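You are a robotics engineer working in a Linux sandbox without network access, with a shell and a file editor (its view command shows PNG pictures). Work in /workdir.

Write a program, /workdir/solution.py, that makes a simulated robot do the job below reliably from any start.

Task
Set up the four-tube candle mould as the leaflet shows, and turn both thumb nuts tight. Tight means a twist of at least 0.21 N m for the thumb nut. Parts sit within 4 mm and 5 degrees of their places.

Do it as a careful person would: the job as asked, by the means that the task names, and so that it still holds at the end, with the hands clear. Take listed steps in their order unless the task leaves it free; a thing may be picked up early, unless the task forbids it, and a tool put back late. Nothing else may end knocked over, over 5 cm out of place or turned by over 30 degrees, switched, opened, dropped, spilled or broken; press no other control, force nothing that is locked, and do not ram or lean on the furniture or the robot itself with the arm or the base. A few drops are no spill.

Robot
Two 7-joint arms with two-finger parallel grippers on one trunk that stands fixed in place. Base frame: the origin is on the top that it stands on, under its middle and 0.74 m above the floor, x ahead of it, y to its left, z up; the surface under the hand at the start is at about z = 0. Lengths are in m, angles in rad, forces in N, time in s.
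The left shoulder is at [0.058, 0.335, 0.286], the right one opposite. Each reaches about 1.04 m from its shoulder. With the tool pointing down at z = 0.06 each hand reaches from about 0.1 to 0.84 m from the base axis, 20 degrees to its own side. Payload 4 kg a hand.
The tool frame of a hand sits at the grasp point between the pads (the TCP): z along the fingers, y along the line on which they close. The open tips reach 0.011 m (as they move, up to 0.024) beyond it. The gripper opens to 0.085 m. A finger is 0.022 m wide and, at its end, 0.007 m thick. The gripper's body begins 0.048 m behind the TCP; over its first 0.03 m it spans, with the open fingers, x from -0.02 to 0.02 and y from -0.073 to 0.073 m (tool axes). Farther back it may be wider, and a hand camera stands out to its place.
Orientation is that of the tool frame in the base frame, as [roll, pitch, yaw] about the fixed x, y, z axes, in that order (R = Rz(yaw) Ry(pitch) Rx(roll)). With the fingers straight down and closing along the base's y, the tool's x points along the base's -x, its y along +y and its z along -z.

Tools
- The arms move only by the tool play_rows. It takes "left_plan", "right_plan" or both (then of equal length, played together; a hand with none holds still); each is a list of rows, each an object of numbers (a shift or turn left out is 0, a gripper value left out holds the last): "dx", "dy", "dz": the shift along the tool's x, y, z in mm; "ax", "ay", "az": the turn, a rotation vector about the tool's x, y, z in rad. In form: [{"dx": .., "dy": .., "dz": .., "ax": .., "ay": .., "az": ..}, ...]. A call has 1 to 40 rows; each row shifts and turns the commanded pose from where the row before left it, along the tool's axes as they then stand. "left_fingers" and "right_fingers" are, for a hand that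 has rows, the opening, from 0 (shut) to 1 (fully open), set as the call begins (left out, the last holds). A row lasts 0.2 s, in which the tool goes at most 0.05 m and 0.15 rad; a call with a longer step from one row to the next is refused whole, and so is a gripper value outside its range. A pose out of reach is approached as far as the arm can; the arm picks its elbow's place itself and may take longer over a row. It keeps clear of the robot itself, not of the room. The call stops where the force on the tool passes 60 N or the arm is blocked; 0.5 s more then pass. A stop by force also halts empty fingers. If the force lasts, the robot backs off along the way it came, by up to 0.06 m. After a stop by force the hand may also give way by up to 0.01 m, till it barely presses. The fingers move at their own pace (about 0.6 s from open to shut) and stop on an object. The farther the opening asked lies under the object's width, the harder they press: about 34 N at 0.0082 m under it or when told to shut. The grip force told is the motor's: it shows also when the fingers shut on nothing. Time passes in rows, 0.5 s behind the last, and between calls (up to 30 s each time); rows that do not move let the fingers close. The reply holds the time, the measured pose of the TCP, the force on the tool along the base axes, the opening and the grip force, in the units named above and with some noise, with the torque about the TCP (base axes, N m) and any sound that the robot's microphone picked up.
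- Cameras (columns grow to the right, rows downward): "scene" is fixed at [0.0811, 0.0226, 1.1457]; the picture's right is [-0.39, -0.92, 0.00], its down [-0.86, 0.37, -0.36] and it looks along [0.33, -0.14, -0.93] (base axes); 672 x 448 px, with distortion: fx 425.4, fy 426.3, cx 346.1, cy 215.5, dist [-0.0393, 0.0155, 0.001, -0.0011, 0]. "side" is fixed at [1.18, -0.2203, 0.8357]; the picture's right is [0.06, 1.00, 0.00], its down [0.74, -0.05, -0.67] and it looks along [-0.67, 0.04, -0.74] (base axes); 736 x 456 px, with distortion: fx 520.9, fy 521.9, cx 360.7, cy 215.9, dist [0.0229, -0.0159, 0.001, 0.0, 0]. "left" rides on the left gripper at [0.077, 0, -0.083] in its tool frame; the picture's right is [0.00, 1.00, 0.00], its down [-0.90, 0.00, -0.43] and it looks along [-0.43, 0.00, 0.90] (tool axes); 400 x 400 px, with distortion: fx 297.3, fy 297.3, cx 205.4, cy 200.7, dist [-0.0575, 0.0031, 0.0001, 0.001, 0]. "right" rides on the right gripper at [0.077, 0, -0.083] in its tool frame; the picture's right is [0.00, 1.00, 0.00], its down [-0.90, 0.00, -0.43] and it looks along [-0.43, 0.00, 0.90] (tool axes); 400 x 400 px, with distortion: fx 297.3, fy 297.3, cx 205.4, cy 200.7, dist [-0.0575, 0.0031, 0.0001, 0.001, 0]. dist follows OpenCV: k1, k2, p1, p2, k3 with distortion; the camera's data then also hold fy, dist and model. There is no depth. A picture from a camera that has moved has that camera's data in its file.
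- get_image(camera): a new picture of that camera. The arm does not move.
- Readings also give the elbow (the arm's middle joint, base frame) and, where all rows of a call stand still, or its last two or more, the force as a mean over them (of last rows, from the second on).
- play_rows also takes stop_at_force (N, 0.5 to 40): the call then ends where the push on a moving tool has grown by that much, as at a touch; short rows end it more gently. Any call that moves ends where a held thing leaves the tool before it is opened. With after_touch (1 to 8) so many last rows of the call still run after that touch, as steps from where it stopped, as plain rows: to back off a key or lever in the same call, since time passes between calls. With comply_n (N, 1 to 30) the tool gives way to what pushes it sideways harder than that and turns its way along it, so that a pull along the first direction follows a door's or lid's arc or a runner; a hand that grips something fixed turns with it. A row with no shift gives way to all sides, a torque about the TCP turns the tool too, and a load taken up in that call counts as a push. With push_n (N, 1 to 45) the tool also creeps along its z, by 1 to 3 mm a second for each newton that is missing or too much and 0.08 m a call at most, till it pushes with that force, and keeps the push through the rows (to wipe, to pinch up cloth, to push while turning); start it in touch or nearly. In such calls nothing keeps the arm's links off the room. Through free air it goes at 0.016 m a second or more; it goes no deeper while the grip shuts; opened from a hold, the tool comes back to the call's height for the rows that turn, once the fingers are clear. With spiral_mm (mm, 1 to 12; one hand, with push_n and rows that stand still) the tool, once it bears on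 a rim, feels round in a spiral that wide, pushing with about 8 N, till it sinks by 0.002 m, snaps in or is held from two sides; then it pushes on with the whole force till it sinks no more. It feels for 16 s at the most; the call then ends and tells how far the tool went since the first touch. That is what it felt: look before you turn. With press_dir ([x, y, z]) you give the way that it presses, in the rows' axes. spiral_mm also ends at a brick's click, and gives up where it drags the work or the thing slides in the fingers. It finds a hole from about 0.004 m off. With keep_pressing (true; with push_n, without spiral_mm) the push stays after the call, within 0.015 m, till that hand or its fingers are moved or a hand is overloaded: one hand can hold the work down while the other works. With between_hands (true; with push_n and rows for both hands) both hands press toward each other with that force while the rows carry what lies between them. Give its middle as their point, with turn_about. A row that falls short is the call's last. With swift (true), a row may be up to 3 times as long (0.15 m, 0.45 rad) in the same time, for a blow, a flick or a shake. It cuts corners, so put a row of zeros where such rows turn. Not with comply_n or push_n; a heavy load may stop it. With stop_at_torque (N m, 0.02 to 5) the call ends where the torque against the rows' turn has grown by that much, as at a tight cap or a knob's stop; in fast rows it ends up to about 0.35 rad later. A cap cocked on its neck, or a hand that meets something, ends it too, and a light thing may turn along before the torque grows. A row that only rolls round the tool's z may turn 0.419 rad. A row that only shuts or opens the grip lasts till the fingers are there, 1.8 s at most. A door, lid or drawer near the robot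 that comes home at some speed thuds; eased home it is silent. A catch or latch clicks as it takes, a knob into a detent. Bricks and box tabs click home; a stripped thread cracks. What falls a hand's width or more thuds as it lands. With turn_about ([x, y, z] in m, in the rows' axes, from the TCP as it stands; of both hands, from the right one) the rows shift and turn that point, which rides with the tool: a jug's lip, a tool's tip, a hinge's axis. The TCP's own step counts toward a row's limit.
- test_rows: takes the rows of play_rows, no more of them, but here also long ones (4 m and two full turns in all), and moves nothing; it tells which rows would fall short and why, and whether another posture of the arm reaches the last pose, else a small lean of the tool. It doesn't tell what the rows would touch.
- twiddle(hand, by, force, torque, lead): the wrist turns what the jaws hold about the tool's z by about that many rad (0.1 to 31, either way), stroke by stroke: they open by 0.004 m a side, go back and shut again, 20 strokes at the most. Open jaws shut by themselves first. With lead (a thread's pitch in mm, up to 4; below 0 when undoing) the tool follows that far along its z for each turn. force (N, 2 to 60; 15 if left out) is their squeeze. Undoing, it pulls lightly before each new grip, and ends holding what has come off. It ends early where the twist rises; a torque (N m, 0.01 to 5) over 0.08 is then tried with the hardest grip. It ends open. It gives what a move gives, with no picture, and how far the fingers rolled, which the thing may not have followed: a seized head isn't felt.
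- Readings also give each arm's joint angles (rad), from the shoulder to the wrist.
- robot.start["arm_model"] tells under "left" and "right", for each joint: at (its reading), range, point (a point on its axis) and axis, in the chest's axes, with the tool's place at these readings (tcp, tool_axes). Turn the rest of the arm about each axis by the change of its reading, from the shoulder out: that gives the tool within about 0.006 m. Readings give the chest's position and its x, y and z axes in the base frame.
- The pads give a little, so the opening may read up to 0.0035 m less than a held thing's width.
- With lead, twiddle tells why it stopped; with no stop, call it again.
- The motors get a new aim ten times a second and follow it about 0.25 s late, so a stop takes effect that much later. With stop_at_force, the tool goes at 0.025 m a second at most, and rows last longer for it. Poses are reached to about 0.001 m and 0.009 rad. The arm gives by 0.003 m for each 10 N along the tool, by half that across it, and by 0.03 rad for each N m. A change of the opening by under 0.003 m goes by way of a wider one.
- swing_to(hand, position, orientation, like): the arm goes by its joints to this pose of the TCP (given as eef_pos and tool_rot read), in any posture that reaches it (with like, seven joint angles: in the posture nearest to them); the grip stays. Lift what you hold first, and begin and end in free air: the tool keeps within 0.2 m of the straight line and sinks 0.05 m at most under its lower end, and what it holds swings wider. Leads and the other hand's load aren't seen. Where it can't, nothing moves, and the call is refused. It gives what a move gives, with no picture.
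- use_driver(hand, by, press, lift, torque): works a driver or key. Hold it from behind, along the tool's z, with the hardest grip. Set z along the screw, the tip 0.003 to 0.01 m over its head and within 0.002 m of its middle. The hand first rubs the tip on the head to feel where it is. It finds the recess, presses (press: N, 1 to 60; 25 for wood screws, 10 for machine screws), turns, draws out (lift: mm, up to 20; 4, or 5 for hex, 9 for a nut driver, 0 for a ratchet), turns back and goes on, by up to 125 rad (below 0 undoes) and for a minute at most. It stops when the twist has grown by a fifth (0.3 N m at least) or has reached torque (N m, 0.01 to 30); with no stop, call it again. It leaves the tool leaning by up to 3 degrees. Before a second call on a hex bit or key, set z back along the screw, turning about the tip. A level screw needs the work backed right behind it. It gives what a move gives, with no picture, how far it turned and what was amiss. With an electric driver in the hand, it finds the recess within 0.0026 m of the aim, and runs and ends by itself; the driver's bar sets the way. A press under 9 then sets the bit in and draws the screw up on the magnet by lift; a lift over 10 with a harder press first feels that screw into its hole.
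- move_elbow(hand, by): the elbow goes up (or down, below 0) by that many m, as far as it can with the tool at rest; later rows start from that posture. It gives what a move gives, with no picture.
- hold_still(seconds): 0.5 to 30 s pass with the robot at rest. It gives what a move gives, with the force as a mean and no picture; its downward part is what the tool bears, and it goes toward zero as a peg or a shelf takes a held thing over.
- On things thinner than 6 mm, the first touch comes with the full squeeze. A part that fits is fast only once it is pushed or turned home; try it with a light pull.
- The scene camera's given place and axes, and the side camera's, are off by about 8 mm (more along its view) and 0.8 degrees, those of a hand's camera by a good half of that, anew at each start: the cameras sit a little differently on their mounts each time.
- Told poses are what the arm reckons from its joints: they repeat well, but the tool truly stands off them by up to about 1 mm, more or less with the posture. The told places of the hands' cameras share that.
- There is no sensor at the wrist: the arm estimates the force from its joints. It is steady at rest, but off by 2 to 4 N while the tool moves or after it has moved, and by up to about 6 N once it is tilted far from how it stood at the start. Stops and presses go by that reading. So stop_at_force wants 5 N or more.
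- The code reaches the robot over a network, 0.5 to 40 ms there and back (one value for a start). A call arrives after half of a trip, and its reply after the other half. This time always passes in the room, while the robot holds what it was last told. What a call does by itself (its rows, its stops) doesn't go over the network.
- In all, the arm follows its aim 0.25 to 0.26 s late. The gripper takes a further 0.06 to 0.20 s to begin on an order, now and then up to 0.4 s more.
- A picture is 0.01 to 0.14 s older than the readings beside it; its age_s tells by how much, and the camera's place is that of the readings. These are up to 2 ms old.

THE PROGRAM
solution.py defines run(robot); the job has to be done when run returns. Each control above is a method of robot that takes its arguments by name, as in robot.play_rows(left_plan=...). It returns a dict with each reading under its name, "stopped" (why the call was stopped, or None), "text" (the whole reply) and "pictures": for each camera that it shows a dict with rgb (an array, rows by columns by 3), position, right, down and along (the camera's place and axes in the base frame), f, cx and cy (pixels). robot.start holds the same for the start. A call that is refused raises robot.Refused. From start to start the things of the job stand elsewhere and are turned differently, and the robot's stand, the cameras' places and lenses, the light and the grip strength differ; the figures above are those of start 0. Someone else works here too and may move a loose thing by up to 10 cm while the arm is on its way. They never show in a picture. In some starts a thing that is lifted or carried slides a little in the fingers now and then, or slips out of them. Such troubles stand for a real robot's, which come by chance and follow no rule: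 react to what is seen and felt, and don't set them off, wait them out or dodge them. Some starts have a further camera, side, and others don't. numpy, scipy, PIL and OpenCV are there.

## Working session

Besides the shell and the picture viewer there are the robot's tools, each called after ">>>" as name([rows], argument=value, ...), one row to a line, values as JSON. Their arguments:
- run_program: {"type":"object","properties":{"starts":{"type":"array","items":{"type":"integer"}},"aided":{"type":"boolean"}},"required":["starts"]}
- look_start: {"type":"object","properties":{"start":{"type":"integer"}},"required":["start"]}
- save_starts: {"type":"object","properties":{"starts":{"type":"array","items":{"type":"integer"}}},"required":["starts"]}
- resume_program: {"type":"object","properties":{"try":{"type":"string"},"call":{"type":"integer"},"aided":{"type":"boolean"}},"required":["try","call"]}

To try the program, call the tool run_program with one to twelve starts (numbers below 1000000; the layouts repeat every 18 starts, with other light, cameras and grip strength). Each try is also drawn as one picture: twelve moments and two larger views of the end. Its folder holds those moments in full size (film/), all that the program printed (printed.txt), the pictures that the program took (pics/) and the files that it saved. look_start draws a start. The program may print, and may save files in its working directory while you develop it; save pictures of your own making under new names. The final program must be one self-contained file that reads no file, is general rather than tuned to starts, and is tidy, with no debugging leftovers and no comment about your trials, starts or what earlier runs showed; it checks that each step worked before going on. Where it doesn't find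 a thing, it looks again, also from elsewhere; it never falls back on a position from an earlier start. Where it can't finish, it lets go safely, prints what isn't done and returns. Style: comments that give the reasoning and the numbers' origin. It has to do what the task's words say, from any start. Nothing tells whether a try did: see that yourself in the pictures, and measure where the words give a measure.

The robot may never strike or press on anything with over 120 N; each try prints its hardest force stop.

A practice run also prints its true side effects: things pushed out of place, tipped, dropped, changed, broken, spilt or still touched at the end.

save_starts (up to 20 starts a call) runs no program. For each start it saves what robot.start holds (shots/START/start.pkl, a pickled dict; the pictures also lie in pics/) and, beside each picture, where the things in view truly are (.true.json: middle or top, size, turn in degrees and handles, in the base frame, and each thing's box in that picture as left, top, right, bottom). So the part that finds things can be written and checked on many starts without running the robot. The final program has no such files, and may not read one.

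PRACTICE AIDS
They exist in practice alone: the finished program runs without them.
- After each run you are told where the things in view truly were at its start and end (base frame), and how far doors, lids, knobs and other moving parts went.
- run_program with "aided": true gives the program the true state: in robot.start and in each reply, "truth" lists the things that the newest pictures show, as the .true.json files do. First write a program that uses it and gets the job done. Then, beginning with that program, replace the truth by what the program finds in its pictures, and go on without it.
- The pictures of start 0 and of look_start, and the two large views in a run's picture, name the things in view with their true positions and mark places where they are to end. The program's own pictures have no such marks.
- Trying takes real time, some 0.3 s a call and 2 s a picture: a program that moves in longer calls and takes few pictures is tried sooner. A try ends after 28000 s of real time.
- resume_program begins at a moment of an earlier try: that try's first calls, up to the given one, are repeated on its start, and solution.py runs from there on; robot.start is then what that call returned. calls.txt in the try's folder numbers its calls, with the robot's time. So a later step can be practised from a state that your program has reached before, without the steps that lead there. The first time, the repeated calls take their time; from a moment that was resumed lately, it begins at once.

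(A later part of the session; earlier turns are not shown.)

```bash
cd /workdir/dev; wc -l src/*; cat src/00_geometry.py src/10_vision.py
```

```text
  114 src/00_geometry.py
  262 src/10_vision.py
  235 src/20_things.py
  249 src/30_arm.py
  412 src/40_job.py
 1272 total
from contextlib import suppress
from itertools import chain

import cv2
import numpy as np
from scipy.spatial.transform import Rotation

UP = np.array([0.0, 0.0, 1.0])


def turn(rotvec):
    return cv2.Rodrigues(np.asarray(rotvec, float))[0]


def turn_of(matrix):
    return Rotation.from_matrix(matrix).as_rotvec()


def about_z(angle):
    return turn(UP * angle)


def heading(vector):
    return float(np.arctan2(vector[1], vector[0]))


def wrap(angle, period=2 * np.pi):
    return (angle + period / 2) % period - period / 2


def norm(vector):
    return float(np.linalg.norm(vector))


def unit(vector):
    return vector / (np.linalg.norm(vector, axis=-1, keepdims=True) + 1e-12)


def at(xy, z):
    return np.array([xy[0], xy[1], z], float)


def apart(a, b):
    return float(np.hypot(a[0] - b[0], a[1] - b[1]))


def onto(a, b):
    axis = np.cross(a, b)
    return turn(unit(axis) * np.arctan2(norm(axis), a @ b))


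def attitude(azimuth, lean=0.0):
    return about_z(azimuth) @ turn([0, -lean, 0]) @ np.diag([1.0, -1.0, -1.0])


class Trouble(Exception):
    pass


class Refusal(Trouble):
    pass


class Pose:
    def __init__(self, pos, rot=np.eye(3)):
        self.pos, self.rot = np.array(pos, float), rot

    def __call__(self, points):
        return np.asarray(points) @ self.rot.T + self.pos

    def __matmul__(self, other):
        return Pose(self(other.pos), self.rot @ other.rot)

    def inverse(self):
        return Pose(-self.pos @ self.rot, self.rot.T)

    def shifted(self, by):
        return Pose(self.pos + by, self.rot)

    def at_height(self, z):
        return Pose(at(self.pos, z), self.rot)

    def nudged(self, by, pivot=0.0):
        rot = turn(by[3:6]) @ self.rot
        return Pose(self.pos + by[:3] + (self.axis - rot[:, 2]) * pivot, rot)

    @property
    def axis(self):
        return self.rot[:, 2]

    @property
    def tilt(self):
        return float(np.arccos(np.clip(self.rot[2, 2], -1, 1)))

    @property
    def yaw(self):
        return heading(self.rot[:, 0])


def circle(radius, z, x=0.0, n=36):
    angle = np.arange(n) * 2 * np.pi / n
    return np.stack([x + radius * np.cos(angle), radius * np.sin(angle), np.full(n, z)], 1)


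def ticks(low, high, step):
    return np.linspace(low, high, int(np.ceil((high - low) / step)) + 1)


def drum(radius, low, high, x=0.0):
    return np.vstack([circle(radius, z, x) for z in ticks(low, high, 0.01)])


def box(xs, ys, zs, step=1.0):
    return np.stack(np.meshgrid(*[ticks(*ends, step) for ends in (xs, ys, zs)]), -1).reshape(-1, 3)


GAMMA = 1.5
BLEED = 0.5
WOOD = np.array([172, 135, 87], np.float32)


def balanced(rgb):
    rgb = cv2.GaussianBlur(np.asarray(rgb, np.float32), (0, 0), 0.6) + 6
    pixels = rgb[::3, ::3].reshape(-1, 3)
    red, green, blue = np.log(pixels / WOOD).T
    wood = pixels[(abs(red - green) < 0.14) & (abs(blue - green) < 0.15) & (abs(green) < 0.6)]
    return rgb * WOOD / np.median(wood, 0) if len(wood) > 0.03 * len(pixels) else rgb


class View:
    def __init__(self, picture):
        self.lens = np.array([[picture["f"], 0, picture["cx"]],
                              [0, picture.get("fy", picture["f"]), picture["cy"]], [0, 0, 1.0]])
        self.dist = np.array(picture.get("dist", np.zeros(5)), float)
        axes = np.array([picture["right"], picture["down"], picture["along"]]).T
        self.told = self.camera = Pose(picture["position"], Rotation.from_matrix(axes).as_matrix())
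        self.tool = None
        self.rgb = balanced(picture["rgb"])
        self.covered = np.zeros(self.rgb.shape[:2], np.uint8)
        red, green, blue = np.moveaxis(self.rgb, 2, 0)
        r, b = np.log(red / green), np.log(blue / green)
        colours = {
            "green": np.minimum(-r - 0.55 * b, 0.1 - r) / 0.2 - 0.3,
            "red": (r + 0.55 * b) / 0.4 - 0.1,
            "blue": np.minimum(b + 0.14, 0.04 - r) / 0.12,
            "brass": np.min([-b - 1.6 * r, -2 * b - 0.5, 4 * r], 0) / 0.24 - 0.35,
            "wood": np.min([r - 0.08, 0.5 - r, -0.2 - b, 0.75 + b], 0) / 0.1,
            "grey": np.min([r + 0.04, 0.24 - r, 0.32 + b], 0) / 0.08,
            "black": (100 - self.rgb.max(2)) / 35,
        }
        self.maps = {name: np.clip(share, 0, 1) for name, share in colours.items()}
        light = (self.rgb / 135) ** GAMMA * (135 / GAMMA)
        red, green, blue = np.moveaxis(light, 2, 0)
        redder = (red - 1.27 ** GAMMA * green) / 40
        self.maps.update(greener=(0.8 ** GAMMA * green - red) / 40, redder=redder, unred=-redder,
                         faint=0.02 + green / 1000, lighter=green / 50, darker=-green / 50, any=light / 80)

    def remount(self, mount):
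        self.camera = self.told @ Pose(mount[:3], turn(mount[3:]))

    def project(self, points):
        local = (np.asarray(points) - self.camera.pos) @ self.camera.rot
        depth = np.maximum(local[..., 2], 1e-3)
        x, y = local[..., 0] / depth, local[..., 1] / depth
        k1, k2, p1, p2, k3 = self.dist
        rr = np.minimum(x * x + y * y, 1.5)
        gain = 1 + rr * (k1 + rr * (k2 + rr * k3)) + 2 * np.clip(p1 * y + p2 * x, -0.01, 0.01)
        return np.stack([x * gain + p2 * rr, y * gain + p1 * rr], -1) * np.diag(self.lens)[:2] + self.lens[:2, 2]

    def on_level(self, pixels, z):
        flat = cv2.undistortPoints(np.asarray(pixels, float).reshape(-1, 1, 2), self.lens, self.dist)[:, 0]
        rays = unit(np.column_stack([flat, np.ones(len(flat))]) @ self.camera.rot.T)
        return self.camera.pos + rays * (z - self.camera.pos[2]) / np.minimum(rays[:, 2:], -0.05)

    def sample(self, name, pixels):
        image, grid = self.maps[name], np.asarray(pixels, np.float32)
        values = cv2.remap(image, grid.reshape(len(grid), -1, 2), None, cv2.INTER_LINEAR,
                           borderMode=cv2.BORDER_REPLICATE)
        return values.reshape(grid.shape[:-1] + image.shape[2:])

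    def shadow(self, solids):
        mask = np.zeros_like(self.covered)
        for solid in solids:
            hull = cv2.convexHull(np.clip(self.project(solid), -8000, 8000).round().astype(np.int32))
            cv2.fillConvexPoly(mask, hull, 1)
        return cv2.dilate(mask, np.ones((5, 5), np.uint8))

    def shows(self, pixels, hidden=0):
        height, width = self.covered.shape
        u, v = np.moveaxis(np.asarray(pixels).round().astype(int), -1, 0)
        inside = (u > 2) & (u < width - 3) & (v > 2) & (v < height - 3)
        return inside & ((self.covered | hidden)[v.clip(0, height - 1), u.clip(0, width - 1)] == 0)

    def outline(self, pose, solid):
        pixels = self.project(pose(solid)).astype(np.float32)
        hull = cv2.convexHull(pixels, clockwise=True, returnPoints=False)[:, 0]
        hull = np.append(hull, hull[0])
        way = np.append(0, np.cumsum(np.linalg.norm(np.diff(pixels[hull], axis=0), axis=1)))
        marks = np.linspace(0, way[-1], int(np.clip(way[-1] / 3, 24, 200)), endpoint=False)
        return np.stack([np.interp(marks, way, coordinate) for coordinate in solid[hull].T], 1)

    def match(self, pose, edge, name, reach, hidden):
        pixels = self.project(pose(edge))
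        along = unit(np.gradient(pixels, axis=0))
        outward = np.stack([-along[:, 1], along[:, 0]], 1)
        steps = np.arange(-reach - 1.5, reach + 1.6, 0.25)
        profile = self.sample(name, pixels[:, None] + outward[:, None] * steps[:, None])
        fall, steps = profile[:, :-8] - profile[:, 8:], steps[4:-4]
        if name == "any":
            fall = np.linalg.norm(fall, axis=2)
        rows, best = np.arange(len(edge)), fall[:, 2:-2].argmax(1) + 2
        before, peak, after = fall[rows, best - 2], fall[rows, best], fall[rows, best + 2]
        vertex = 0.25 * (before - after) / np.minimum(before + after - 2 * peak, -1e-6)
        offset = steps[best] + np.clip(vertex, -0.5, 0.5)
        good = (hidden is None or self.shows(pixels, hidden)) & (peak > self.sample("faint", pixels))
        found = (pixels + outward * offset[:, None])[good]
        return lambda pose: ((self.project(pose(edge[good])) - found) * outward[good]).sum(1)

    def agreement(self, points, name, shifts, hidden):
        along = unit(np.gradient(self.project(points), axis=0))
        outward = along[:, ::-1] * [-1, 1]
        pixels = self.project(points + shifts[:, None])
        across, beside = [self.sample(name, pixels - way) - self.sample(name, pixels + way) for way in (outward, along)]
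        if name == "any":
            across, beside = np.linalg.norm(across, axis=2), np.linalg.norm(beside, axis=2)
        score = (across * abs(across) - beside ** 2) / (across ** 2 + beside ** 2 + self.sample("faint", pixels) ** 2)
        shown = self.shows(pixels, hidden)
        return np.array([(np.maximum(score, -0.3) * shown).sum(1), shown.sum(1)])

    def patches(self, name, z):
        mask = ((self.maps[name] > 0.5) & (self.covered == 0)).astype(np.uint8)
        mask = cv2.morphologyEx(mask, cv2.MORPH_CLOSE, np.ones((3, 3), np.uint8))
        for contour in cv2.findContours(mask, cv2.RETR_EXTERNAL, cv2.CHAIN_APPROX_NONE)[0]:
            if len(contour) >= 10:
                flat = self.on_level(contour, z)[:, :2].astype(np.float32)
                middle, (length, width), angle = cv2.minAreaRect(flat)
                if length < width:
                    length, width, angle = width, length, angle + 90
                yield length, width, cv2.contourArea(flat), Pose(at(middle, z), about_z(np.radians(angle)))


def solve(residuals, x, slack, scale):
    for _ in range(2):
        now = residuals(x)
        jacobian = np.stack([(residuals(x + step) - now) * 1e3 for step in np.diag(slack) * 1e-3], 1)
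        change = np.zeros(len(x))
        for _ in range(5):
            weight = 1 / (scale ** 2 + (now + jacobian @ change) ** 2 / 4)
            normal = jacobian.T @ (jacobian * weight[:, None]) + np.eye(len(x))
            change = -np.linalg.solve(normal, jacobian.T @ (weight * now) + x / slack)
        x = x + change * slack
    return x


def fit(views, edges, pose, slack, reaches, solids, pivot=0.0, shift=0.0, mount=None):
    slack = np.maximum([*slack, BLEED if mount is None else 0.1], 1e-7)
    x = np.zeros(len(slack))
    x[:3] = shift
    masks = [view.shadow(solids) for view in views]

    def residuals(x):
        if mount is not None:
            mount[:] = x[6:12]
            for view in views:
                view.remount(mount)
        moved = pose.nudged(x, pivot)
        return np.concatenate([misses(moved) for misses in matches] + [misses(tool) for tool, misses in pads]) + x[-1]

    for reach in reaches:
        now = pose.nudged(x, pivot)
        matches = [view.match(now, edge, name, reach, hidden)
                   for view, hidden in zip(views, masks) for edge, name in edges(view, now)]
        pads = [(view.tool, view.match(view.tool, edge, "darker", 2 * reach - 1.5, None))
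                for view in views for edge in PAD_EDGES if mount is not None]
        x = solve(residuals, x, slack, max(0.3, reach / 5))
        residuals(x)
    return pose.nudged(x, pivot)


def support(views, edges, pose, solids, shifts=np.zeros((1, 3))):
    sums = {}
    for view in views:
        hidden = view.shadow(solids)
        for edge, name in edges(view, pose):
            agreement = view.agreement(pose(edge), name, shifts, hidden)
            for key in (None, view, name):
                sums[key] = sums.get(key, 0) + agreement
    total, count = sums.pop(None)
    whole = np.maximum(total, 0) / np.maximum(count, 8)
    scores = np.array([(np.maximum(total, 0) + 6 * whole) / (count + 6) for total, count in sums.values()])
    return np.sqrt(scores.min(0) * scores.mean(0))


class Survey:
    CELL, HALF = 0.0015, 0.27

    def __init__(self, views, middle):
        self.views, self.middle = views, middle
        span = np.arange(-self.HALF, self.HALF, self.CELL)
        self.grid = np.stack(np.meshgrid(span, span, [0.0]), -1)[:, :, 0] + at(middle, 0)
        self.pixels = {}

    def covers(self, point):
        return apart(point, self.middle) < self.HALF and all(view.shows(view.project(point)) for view in self.views)

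    def plans(self, name, z):
        if z not in self.pixels:
            self.pixels[z] = [view.project(self.grid + UP * z) for view in self.views]
        return np.array([view.sample(name, pixels) * view.shows(pixels)
                         for view, pixels in zip(self.views, self.pixels[z])])

    def mean(self, plan, inside, size):
        span = np.arange(-int(size / self.CELL), int(size / self.CELL) + 1) * self.CELL
        kernel = inside(*np.meshgrid(span, span)).astype(np.float32)
        return cv2.filter2D(plan, -1, kernel / kernel.sum(), borderType=cv2.BORDER_CONSTANT)

    def ring(self, plan, inner, outer):
        return self.mean(plan, lambda x, y: (np.hypot(x, y) >= inner) & (np.hypot(x, y) <= outer), outer)

    def peaks(self, score, least, spacing, most=8):
        score = score.astype(np.float32)
        for _ in range(most):
            _, best, _, (column, row) = cv2.minMaxLoc(score)
            if best < least:
                return
            cv2.circle(score, (column, row), int(spacing / self.CELL), -np.inf, -1)
            yield row, column

    def spots(self, score, least, spacing=0.022):
        return [self.grid[cell] for cell in self.peaks(score, least, spacing)]

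    def middle_of(self, name, point, radius):
        normal, right = np.eye(3) * 1e-4, point * 1e-4
        for view in self.views:
            patch = box((-radius, radius), (-radius, radius), (0, 0), self.CELL) + point
            share = view.sample(name, view.project(patch)) + 1e-3
            ray = unit(share @ patch / share.sum() - view.camera.pos)
            across = (np.eye(3) - np.outer(ray, ray)) * share.mean() ** 2
            normal, right = normal + across, right + across @ view.camera.pos
        return np.linalg.solve(normal, right)

    def bars(self, name, radius, length):
        z = radius + BOARD / 2
        plan, angles, scores = np.median(self.plans(name, z), 0), np.arange(24) * np.pi / 24, []
        for c, s in zip(np.cos(angles), np.sin(angles)):
            bar, wide = [self.mean(plan, lambda x, y: (abs(c * x + s * y) < length / 2 + margin)
                                   & (abs(c * y - s * x) < radius + margin), 0.075) for margin in (-0.002, radius)]
            scores.append(bar - wide)
        for cell in self.peaks(np.max(scores, 0), 0.25, 0.025, 4):
            axis = about_z(angles[np.argmax([score[cell] for score in scores])])[:, 0]
            yield Pose(at(self.grid[cell], z) - axis * length / 2, onto(UP, axis))

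    def clearings(self, radius):
        for name, z in (("wood", 0.0), ("blue", BOARD)):
            bare = (cv2.blur(self.plans(name, z).max(0), (3, 3)) > 0.5).astype(np.uint8)
            room = cv2.distanceTransform(np.pad(bare, 1), cv2.DIST_L2, 3)[1:-1, 1:-1] * self.CELL
            yield from (at(spot, z) for spot in self.spots(room, radius, 0.08)[:5])


class Space:
    CELL, CORNER, SHAPE = 0.02, np.array([-0.3, -1.1, 0.01]), (75, 110, 15)

    def __init__(self):
        self.cells = np.moveaxis(np.indices(self.SHAPE), 0, -1) * self.CELL + self.CORNER
        self.free = np.zeros(self.SHAPE, bool)

    def carve(self, view):
        ground = np.max([view.maps[name] for name in ("wood", "blue", "green", "red", "brass")], 0) > 0.5
        size = int(0.07 * view.lens[0, 0] / view.camera.pos[2]) | 1
        other = cv2.medianBlur((~ground).astype(np.uint8), size)
        self.free |= view.shows(view.project(self.cells), other)

    def doubt(self, points):
        low = points[points[:, 2] < self.CELL * self.SHAPE[2]]
        cells = np.clip(((low - self.CORNER) / self.CELL).round().astype(int), 0, np.array(self.SHAPE) - 1)
        return (~self.free[tuple(cells.T)]).sum() / len(points)
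```

```bash
cd /workdir/dev; cat src/20_things.py src/30_arm.py
```

```text
HOLES = (-0.057, -0.019, 0.019, 0.057)
STUDS = (-0.118, 0.118)
BASE_TOP = 0.019
STUD_TOP = 0.164
BOARD = 0.009
CLEAR = 0.195
TALL = 0.29


class Thing:
    name, solids, length, round = "", [], 0.0, False

    def __init__(self, pose):
        self.pose = pose
        self.seat = self.origin = None

    def bodies(self):
        return [self.pose(solid) for solid in self.solids]

    def lowest(self):
        return min(body[:, 2].min() for body in self.bodies())

    def highest(self):
        return max(body[:, 2].max() for body in self.bodies())

    def middle(self):
        return self.pose(UP * self.length / 2)

    def marks(self, view, pose):
        return self.edges(view, pose)

    def refit(self, views, others, sideways, heights=(0.0, 0.0), tilt=0.0):
        solids = [body for other in others if other is not self for body in other.bodies()]
        step = 1.8 * norm(self.middle() - views[0].camera.pos) / views[0].lens[0, 0]
        shifts = box((-sideways, sideways), (-sideways, sideways), np.divide(heights, 2), step) * [1, 1, 2]
        ranges = np.array([sideways, sideways, heights[1] - heights[0]]) + 1e-6
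        scores = support(views, self.marks, self.pose, solids, shifts) - 0.06 * ((shifts / ranges) ** 2).sum(1)
        yaw = 0.0 if self.round and self.pose.tilt < 0.3 else 0.05
        reaches = (5, 4, 3, 2, 1.5) if tilt or yaw else (1.5, 1.5, 1.0)
        pose = fit(views, self.edges, self.pose, [*ranges / 4, tilt, tilt, yaw], reaches, solids,
                   self.length / 2, shifts[scores.argmax()])
        self.score = support(views, self.marks, pose, solids)[0]
        if self.score > 0.45:
            self.pose = pose
        return self.score > 0.45


def slabs(view, colour, z, length, width):
    return [pose for long, wide, area, pose in view.patches(colour, z)
            if abs(long - length) < 0.04 and abs(wide - width) < 0.03 and area > 0.5 * length * width]


class Base(Thing):
    name = "mould base"
    solids = [box((-0.14, 0.14), (-0.04, 0.04), (0, BASE_TOP), 0.0065)] + [drum(0.004, BASE_TOP, STUD_TOP, x) for x in STUDS]

    def marks(self, view, pose):
        return [(view.outline(pose, self.solids[0]), "greener")]

    def edges(self, view, pose):
        return self.marks(view, pose) + [(circle(0.0053, BASE_TOP, x, 16), "darker") for x in HOLES]


class Part(Thing):
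    round, reversible = True, False
    leans = (0.2, 0.3, 0.4, 0.5)
    under = -0.002
    sway = 0.0
    slide = 0.032
    high = 0.006
    play = 0.0013

    def sits(self, seat):
        offset = self.pose.pos - seat.pos
        return norm(offset[:2]) < 0.0035 and -0.007 < offset[2] < self.high and self.pose.tilt < 0.07

    def refit_held(self, view):
        held = self.pose
        if self.slide and self.refit([view], [], 0.0, (-self.slide, 0.002)) and norm(self.pose.pos - held.pos) < 0.002:
            self.pose = held
        return self.refit([view], [], 0.003, tilt=self.sway)

    def excludes(self, other):
        distance = min(norm(other.middle() - self.middle()), norm(other.pose.pos - self.pose.pos))
        return distance < 0.017 and (type(other) is type(self) or not other.seat)

    def grips(self):
        upright, floor = self.pose.tilt < 0.5, self.lowest() - self.under
        poses = [self.pose]
        if self.reversible and not upright:
            poses.append(self.pose @ Pose(UP * self.length, turn([np.pi, 0, 0])))
        for pose in poses:
            if upright:
                ways = [(pose.rot @ attitude(spin, lean), self.grip, 5 * abs(lean - self.leans[0]))
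                        for lean in self.leans for spin in self.spins()]
            else:
                ways = [(turn(pose.axis * roll) @ attitude(heading(pose.axis * sense), lean), height,
                         6 * abs(roll) + 30 * abs(height - self.waists[0]))
                        for sense in (1, -1) for lean in (-0.25, 0.0, 0.45, 0.85)
                        for roll in (0.0, -0.3, 0.3) for height in self.waists]
            for rot, height, dislike in ways:
                tool = Pose(pose(UP * height) - rot[:, 2] * PAD, rot)
                tips = min(tool(body)[:, 2].min() for gap in (self.width, self.opening) for body in fingers(gap))
                yield tool.shifted(UP * max(0.0, floor - tips)), pose, dislike

    def spins(self):
        count = 16 if self.round else 2
        return np.arange(count) * 2 * np.pi / count


class Pin(Part):
    name, length, width, opening = "wick pin", 0.144, 0.0032, 0.02
    seats = [Pose([x, 0, 0.009]) for x in HOLES]
    grip, waists, entry = 0.113, (0.05, 0.065, 0.08, 0.1), 0.024
    slide, high = 0.0, 0.005
    plug = np.vstack([drum(0.0141, 0.010, 0.014), circle(0.0095, 0.026)])
    solids = [plug, drum(0.0016, 0.026, 0.144), drum(0.004, 0, 0.01)]

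    def edges(self, view, pose):
        rod = [(view.outline(pose, self.solids[1]), "any")] if pose.tilt > 0.15 else []
        return [(view.outline(pose, self.plug), "any")] + rod

    @staticmethod
    def ridges(views, plug, axes):
        contrasts = []
        for view in views:
            pixels = view.project(plug + axes[:, None] * np.linspace(0.03, 0.12, 15)[:, None])
            across = unit(pixels[:, -1:] - pixels[:, :1])[..., ::-1] * [-2.5, 2.5]
            left, right = [view.sample("any", pixels) - view.sample("any", pixels + side) for side in (across, -across)]
            contrast = np.sqrt(np.clip((left * right).sum(2), 0, 0.3 ** 2))
            contrasts.append((contrast * view.shows(pixels)).mean(1))
        return np.prod(contrasts, 0) ** (1 / len(views))

    @classmethod
    def guesses(cls, survey):
        height = np.linspace(1, -0.35, 8000)
        azimuth = np.arange(len(height)) * np.pi * (3 - np.sqrt(5))
        axes = np.column_stack([*(np.sqrt(1 - height ** 2) * [np.cos(azimuth), np.sin(azimuth)]), height])
        for spot in survey.spots(survey.ring(survey.plans("brass", 0.024).mean(0), 0, 0.013), 0.22):
            plug = survey.middle_of("brass", at(spot, 0.024), 0.02)
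            contrast = cls.ridges(survey.views, plug, axes)
            axis = axes[contrast.argmax()]
            if axis[2] > 0.99 or contrast.max() < max(0.1, 1.5 * contrast[height > 0.998].max()):
                axis = UP
            yield Pose(plug - axis * 0.016, onto(UP, axis))


class Tube(Part):
    name, length, width, opening = "tube", 0.12, 0.027, 0.044
    seats = [Pose([x, 0, 0.023]) for x in HOLES]
    grip, waists, entry = 0.091, (0.095, 0.11, 0.07), 0.045
    solids = [drum(0.0135, 0, 0.12)]
    reversible, play = True, 0.003

    def edges(self, view, pose):
        wall = view.outline(pose, self.solids[0])
        if unit(view.camera.pos - pose(UP * 0.12)) @ pose.axis < 0.55 or pose.tilt > 0.8:
            return [(wall, "any")]
        return [(circle(0.012, 0.12), "darker")]

    @classmethod
    def guesses(cls, survey):
        mouths = [survey.ring(plan, 0.012, 0.0145) - survey.ring(plan, 0.005, 0.0105)
                  for plan in survey.plans("lighter", 0.12 + BOARD / 2)]
        yield from (Pose(at(spot, BOARD / 2)) for spot in survey.spots(np.min(mouths, 0), 0.5))
        yield from survey.bars("grey", 0.0135, 0.12)


class Spacer(Part):
    name, length, width, opening = "spacer sleeve", 0.117, 0.019, 0.038
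    seats = [Pose([x, 0, BASE_TOP]) for x in STUDS]
    grip, waists, entry = 0.091, (0.092, 0.107, 0.07), STUD_TOP + 0.008
    solids = [drum(0.0095, 0, 0.117)]
    leans = (0.2, 0.0, 0.35, -0.2, 0.5)
    reversible, sway, play = True, 0.02, 0.002

    def edges(self, view, pose):
        bore = [(circle(0.0052, 0.117), "darker")] if norm(view.camera.pos - pose(UP * 0.2)) < 0.08 else []
        return [(view.outline(pose, self.solids[0]), "darker")] + bore

    @classmethod
    def guesses(cls, survey):
        column = np.min([survey.plans("black", z) for z in (0.025, 0.065, 0.11)], (0, 1))
        yield from (Pose(at(spot, BOARD / 2)) for spot in survey.spots(survey.ring(column, 0, 0.008), 0.5))
        yield from survey.bars("black", 0.0095, 0.117)


class Plate(Part):
    name, length, width, opening = "top plate", 0.018, 0.052, 0.072
    seats = [Pose([0, 0, 0.136])]
    grip, waists, entry = 0.0, (), STUD_TOP + 0.01
    solids = [box((-0.135, 0.135), (-0.026, 0.026), (0, 0.006), 0.01),
              box((-0.08, 0.08), (-0.026, 0.026), (0.006, 0.018), 0.012)]
    leans = (0.0, 0.15, -0.15, 0.3, -0.3)
    round, under, high, slide = False, 0.004, 0.0025, 0.012

    def edges(self, view, pose):
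        eye = pose.inverse()(view.camera.pos)
        edges = []
        for x in HOLES:
            rim = circle(0.0148, 0, x)
            rim[:, 2] = 0.006 * (((eye - rim) * (rim - [x, 0, 0]))[:, :2].sum(1) > 0)
            edges.append((rim, "unred"))
        slab = view.outline(pose, self.solids[0])
        slab = np.roll(slab, -abs(slab[:, 0]).argmin(), 0)
        ends = [slab[slab[:, 0] * side > 0.095] for side in (1, -1)]
        return edges + [(end, "redder") for end in ends if len(end) > 2]

    @classmethod
    def guesses(cls, survey):
        for view in survey.views:
            yield from (pose.shifted(-UP * 0.006) for pose in slabs(view, "red", 0.025, 0.27, 0.052))


class Nut(Part):
    name, length, width, opening = "thumb nut", 0.015, 0.03, 0.046
    seats = [Pose([x, 0, 0.1495]) for x in STUDS]
    grip, waists, entry = 0.010, (0.010,), STUD_TOP + 0.008
    solids = [np.vstack([drum(0.0146, 0.005, 0.015), circle(0.009, 0)])]
    leans = (0.0, -0.2, 0.2, -0.35, 0.35, -0.5, 0.5, -0.65)
    slide, turned = 0.012, 0.0

    def edges(self, view, pose):
        return [(view.outline(pose, self.solids[0]), "any"), (circle(0.0044, 0.015), "darker")]

    @classmethod
    def guesses(cls, survey):
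        for spot in survey.spots(survey.ring(survey.plans("brass", 0.016).mean(0), 0.006, 0.014), 0.22):
            yield Pose(at(spot, BOARD / 2))


class Peg(Thing):
    solids = [drum(0.012, 0, 0.014)]


FULL_GAP = 0.085
PAD = 0.015


def hand_boxes(gap):
    tip, y = np.interp(gap, [0, 0.025, 0.051, FULL_GAP], [0.024, 0.0234, 0.0202, 0.011]), gap / 2
    return np.array([[(-0.011, 0.011), (y, y + 0.008), (tip - 0.06, tip)],
                     [(-0.011, 0.011), (y, y + 0.015), (tip - 0.06, tip - 0.017)],
                     [(-0.02, 0.018), (y, y + 0.045), (-0.075, tip - 0.047)],
                     [(-0.025, 0.025), (0, 0.073), (-0.08, -0.046)],
                     [(0.02, 0.105), (0, 0.035), (-0.13, -0.066)],
                     [(-0.052, 0.052), (0, 0.06), (-0.36, -0.078)]])


def halves(boxes, step=1.0):
    return [box(*sides, step) * [1, mirror, 1] for sides in boxes for mirror in (1, -1)]


def fingers(gap):
    return halves(hand_boxes(gap)[:3])


PAD_EDGES = [(np.linspace(*ends, 8) * [1, side, 1])[::side] for side in (1, -1) for ends in (
    ((0.011, 0.0443, -0.013), (0.011, 0.0443, 0.009)),
    ((0.008, 0.04275, 0.0113), (-0.008, 0.04275, 0.0113)),
    ((-0.011, 0.04275, 0.009), (-0.011, 0.04275, -0.013)))]
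HAND_BULK = np.vstack(halves(hand_boxes(FULL_GAP)[3:] + [-0.015, 0.015], 0.04))


def clearance(tool, gap, cloud):
    local = tool.inverse()(cloud)
    local[:, 1] = abs(local[:, 1])
    local = local[(abs(local[:, 0] - 0.025) < 0.09) & (local[:, 1] < 0.1) & (local[:, 2] < 0.035)][:, None]
    boxes = hand_boxes(gap)
    outside = np.maximum(np.maximum(boxes[..., 0] - local, local - boxes[..., 1]), 0)
    return np.linalg.norm(outside, axis=2).min(initial=0.01)


class Arm:
    NEAR, FAR = 0.255, 0.712

    def __init__(self, robot, name, space):
        self.robot, self.name, self.space = robot, name, space
        model = robot.start["arm_model"][name]
        chest = Pose(robot.start["chest position"], np.array(robot.start["chest axes"]).T)
        self.zero, self.limits = np.array(model["at"]), np.array(model["range"])
        self.points, self.axes = chest(model["point"]), np.array(model["axis"]) @ chest.rot.T
        self.home = chest @ Pose(model["tcp"], np.array(model["tool_axes"]).T)
        stretched, points, axes = self.forward(np.zeros(7))
        self.stretched, self.sense = stretched.rot, np.sign(axes.sum(1))
        self.shoulder = at(points[0], points[1][2])
        self.upper, self.fore = norm(points[3] - points[1]), norm(points[5] - points[3])
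        self.hand = norm(stretched.pos - points[5])
        self.mount = np.zeros(6)
        self.part, self.hold = None, None
        self.read(robot.start)
        self.aim = self.tool
        self.lens = self.tool.inverse() @ View(robot.start["pictures"][name]).told

    def forward(self, q):
        moved, points, axes = Pose(np.zeros(3)), [], []
        for axis, point, angle in zip(self.axes, self.points, q - self.zero):
            points.append(moved(point))
            axes.append(moved.rot @ axis)
            step = turn(axis * angle)
            moved = moved @ Pose(point - step @ point, step)
        return moved @ self.home, np.array(points), np.array(axes)

    def wrist(self, tool):
        return tool.pos - self.hand * tool.axis - self.shoulder

    def reaches(self, tool):
        return self.NEAR <= norm(self.wrist(tool)) <= self.FAR

    def within_reach(self, tool):
        wrist = self.wrist(tool)
        radius = norm(wrist[:2])
        least, most = [np.sqrt(max(span ** 2 - wrist[2] ** 2, 0.01)) for span in (self.NEAR, self.FAR)]
        return tool.shifted(unit(at(wrist, 0)) * (np.clip(radius, least, most) - radius))

    def inverse(self, tool):
        wrist = self.wrist(tool)
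        span = norm(wrist)
        cos = (span ** 2 - self.upper ** 2 - self.fore ** 2) / (2 * self.upper * self.fore)
        if abs(cos) > 0.97:
            return None
        bend = np.arccos(cos)
        lift = np.arccos(wrist[2] / span) - np.arcsin(self.fore * np.sin(bend) / span)
        swivel = np.interp(heading(wrist), [0.0, 0.8], [0.5, -0.3]) if self.name == "right" else 0.0
        q = np.array([heading(wrist), lift, -swivel, bend, 0, 0, 0]) * self.sense
        free = [0, 1, 3]
        for _ in range(5):
            straight, points, axes = self.forward(q)
            miss = self.shoulder + wrist - points[5]
            if norm(miss) < 0.001:
                break
            jacobian = np.cross(axes[free], points[5] - points[free]).T
            q[free] += np.clip(np.linalg.lstsq(jacobian, miss, rcond=1e-3)[0], -0.4, 0.4)
        else:
            return None
        rest = self.stretched @ straight.rot.T @ tool.rot @ self.stretched.T
        a, b = np.arctan2(rest[1, 2], rest[0, 2]), np.arccos(np.clip(rest[2, 2], -1, 1))
        c = np.arctan2(rest[2, 1], -rest[2, 0])
        if abs(a) > 2.0:
            a, b, c = wrap(a + np.pi), -b, wrap(c + np.pi)
        q[4:] = np.array([a, b, c]) * self.sense[4:]
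        return q if ((q > self.limits[:, 0] + 0.04) & (q < self.limits[:, 1] - 0.04)).all() else None

    def strain(self, tool):
        q = self.inverse(tool) if self.reaches(tool) else None
        if q is None:
            return np.inf
        cost = 0.2 * q[6] ** 2 + 0.2 * q[4] ** 2
        if self.name == "right":
            cost += 20 * max(0.0, -0.2 - q[0]) + 20 * max(0.0, 0.15 - q[1])
        return cost

    def vantage(self, target, distance, twist=0.0, side=0.0, out=0.0):
        bearing = heading(target - self.shoulder)
        options = []
        for slant in np.linspace(-0.7, 0.7, 15):
            tip = turn(about_z(bearing) @ [side, -slant, 0])
            rot = tip @ attitude(bearing + twist, 0.35)
            tool = Pose(target + tip[:, 2] * distance - rot @ self.lens.pos, rot)
            tool = tool.shifted(tip[:, 2] * max(0.0, TALL - tool.pos[2]) / tip[2, 2])
            cramped = 20 * max(0.0, 0.25 - norm(self.wrist(tool)[:2]))
            options.append((self.strain(tool) + cramped + 5 * (slant - out) ** 2, tool, slant))
        return min(options, key=lambda option: option[0])

    def vantages(self, target):
        first, last = [self.vantage(target, 0.44, side=side) for side in (-0.24, 0.24)]
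        others = [self.vantage(target, 0.44, out=first[2] + change) for change in (-0.4, 0.4)]
        return first, min(others, key=lambda option: option[0] - 5 * abs(option[2] - first[2])), last

    def read(self, reply):
        rot = Rotation.from_euler("xyz", reply[self.name + "_tool_rot"]).as_matrix()
        self.tool = Pose(reply[self.name + "_eef_pos"], rot)
        self.q = np.array(reply[self.name + "_joint angles"])
        self.gap = reply[self.name + "_finger_gap"]

    def command(self, control, aim, **arguments):
        try:
            reply = getattr(self.robot, control)(**arguments)
        except self.robot.Refused as refusal:
            raise Refusal(f"the {self.name} arm refused a move ({refusal})") from refusal
        self.read(reply)
        self.aim = self.tool if reply["stopped"] or aim is None else aim
        if self.part:
            self.part.pose = self.tool @ self.hold
            if self.gap < max(0.0015, self.part.width - 0.0045) or self.gap > self.part.width + 0.004:
                name, self.part = self.part.name, None
                raise Trouble(f"the {name} is not between the fingers")
        return reply

    def follow(self, path, step=0.03, still=0, gap=None, **options):
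        rows, aim = [], self.aim
        for target in path:
            shift, spin = target.pos - aim.pos, turn_of(aim.rot.T @ target.rot)
            count = int(np.ceil(max(norm(shift) / step, norm(spin) / 0.12, 1)))
            for i in range(count):
                local = shift @ aim.rot @ turn(spin * i / count) * 1000
                rows.append(dict(zip(("dx", "dy", "dz", "ax", "ay", "az"), (np.append(local, spin) / count).tolist())))
            aim = target
        options[self.name + "_plan"] = rows + [{"dz": 0.0}] * still
        if gap is not None:
            options[self.name + "_fingers"] = float(np.clip(gap / FULL_GAP, 0, 1))
        return self.command("play_rows", None if "push_n" in options else aim, **options)["stopped"]

    def move(self, path, **options):
        stopped = self.follow(path, **options)
        if stopped:
            raise Trouble(f"the {self.name} arm was stopped ({stopped})")

    def feel(self, tool, force=9):
        return self.follow([tool], step=0.005, stop_at_force=force)

    def set_gap(self, gap):
        self.follow([], still=3, gap=gap)

    def plumb(self, tool, **options):
        count = int(abs(tool.pos[2] - self.aim.pos[2]) / 0.027) + 2
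        self.move([self.within_reach(tool.at_height(z))
                   for z in np.linspace(self.aim.pos[2], tool.pos[2], count)], **options)

    def above(self, tool, level=CLEAR):
        bodies = halves(hand_boxes(0.0))
        if self.part:
            bodies += [self.hold(solid) for solid in self.part.solids]
        lowest = min(tool(body)[:, 2].min() for body in bodies)
        return tool.shifted(UP * max(0.0, level - lowest, 0.36 - tool(-UP * self.hand)[2]))

    def rise(self, level=CLEAR):
        top = self.above(self.aim, level)
        if top.pos[2] > self.aim.pos[2] + 0.003:
            self.plumb(top)

    def swing(self, tool, like=None, halvings=2):
        like = self.inverse(tool) if like is None else like
        if like is None:
            raise Trouble(f"a pose is out of the {self.name} arm's reach")
        try:
            stopped = self.command("swing_to", tool, hand=self.name, position=tool.pos.tolist(), like=like.tolist(),
                                   orientation=Rotation.from_matrix(tool.rot).as_euler("xyz").tolist())["stopped"]
        except Refusal:
            if not halvings:
                raise
            half = (self.q + like) / 2
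            between = Pose((self.aim.pos + tool.pos) / 2, self.forward(half)[0].rot)
            self.swing(self.within_reach(self.above(between, TALL)), half, halvings - 1)
            return self.swing(tool, like, halvings - 1)
        if stopped:
            raise Trouble(f"the {self.name} arm was stopped ({stopped})")

    def travel(self, tool):
        lane = np.linspace(at(self.aim.pos, 0), at(tool.pos, 0), 12)[:, None] + circle(0.04, CLEAR, n=8)
        level = TALL if self.space.doubt(lane.reshape(-1, 3)) else CLEAR
        self.rise(level)
        self.swing(self.within_reach(self.above(tool, level)))
        if self.aim.pos[2] > self.above(tool).pos[2] + 0.003:
            self.plumb(self.above(tool))

    def park(self):
        bearing, radius = (-0.22, 0.53) if self.name == "right" else (0.7, 0.34)
        rest = Pose(at(self.shoulder, 0.36) + about_z(bearing)[:, 0] * radius, attitude(bearing))
        if norm(rest.pos - self.tool.pos) < 0.01:
            return
        if self.q[1] * self.sense[1] < 0 and abs(self.q[2]) > 1.0:
            spin = self.q[0] * self.sense[0]
            between = np.array([spin, 0, wrap(bearing - spin), 1.55, 0, 1.59, self.q[6] * self.sense[6]]) * self.sense
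            self.swing(self.forward(between)[0], between)
        self.travel(rest)

    def look(self):
        view = View(self.robot.get_image(camera=self.name)["pictures"][self.name])
        view.tool, view.told = self.tool, self.tool @ self.lens
        view.remount(self.mount)
        view.covered = view.shadow([self.tool(body) for body in fingers(self.gap)])
        return view

    def take(self, part):
        self.set_gap(0.0)
        self.part, self.hold = part, self.tool.inverse() @ part.pose
        self.follow([], still=1)

    def release(self):
        self.part = None
        self.set_gap(self.gap + 0.014)
```

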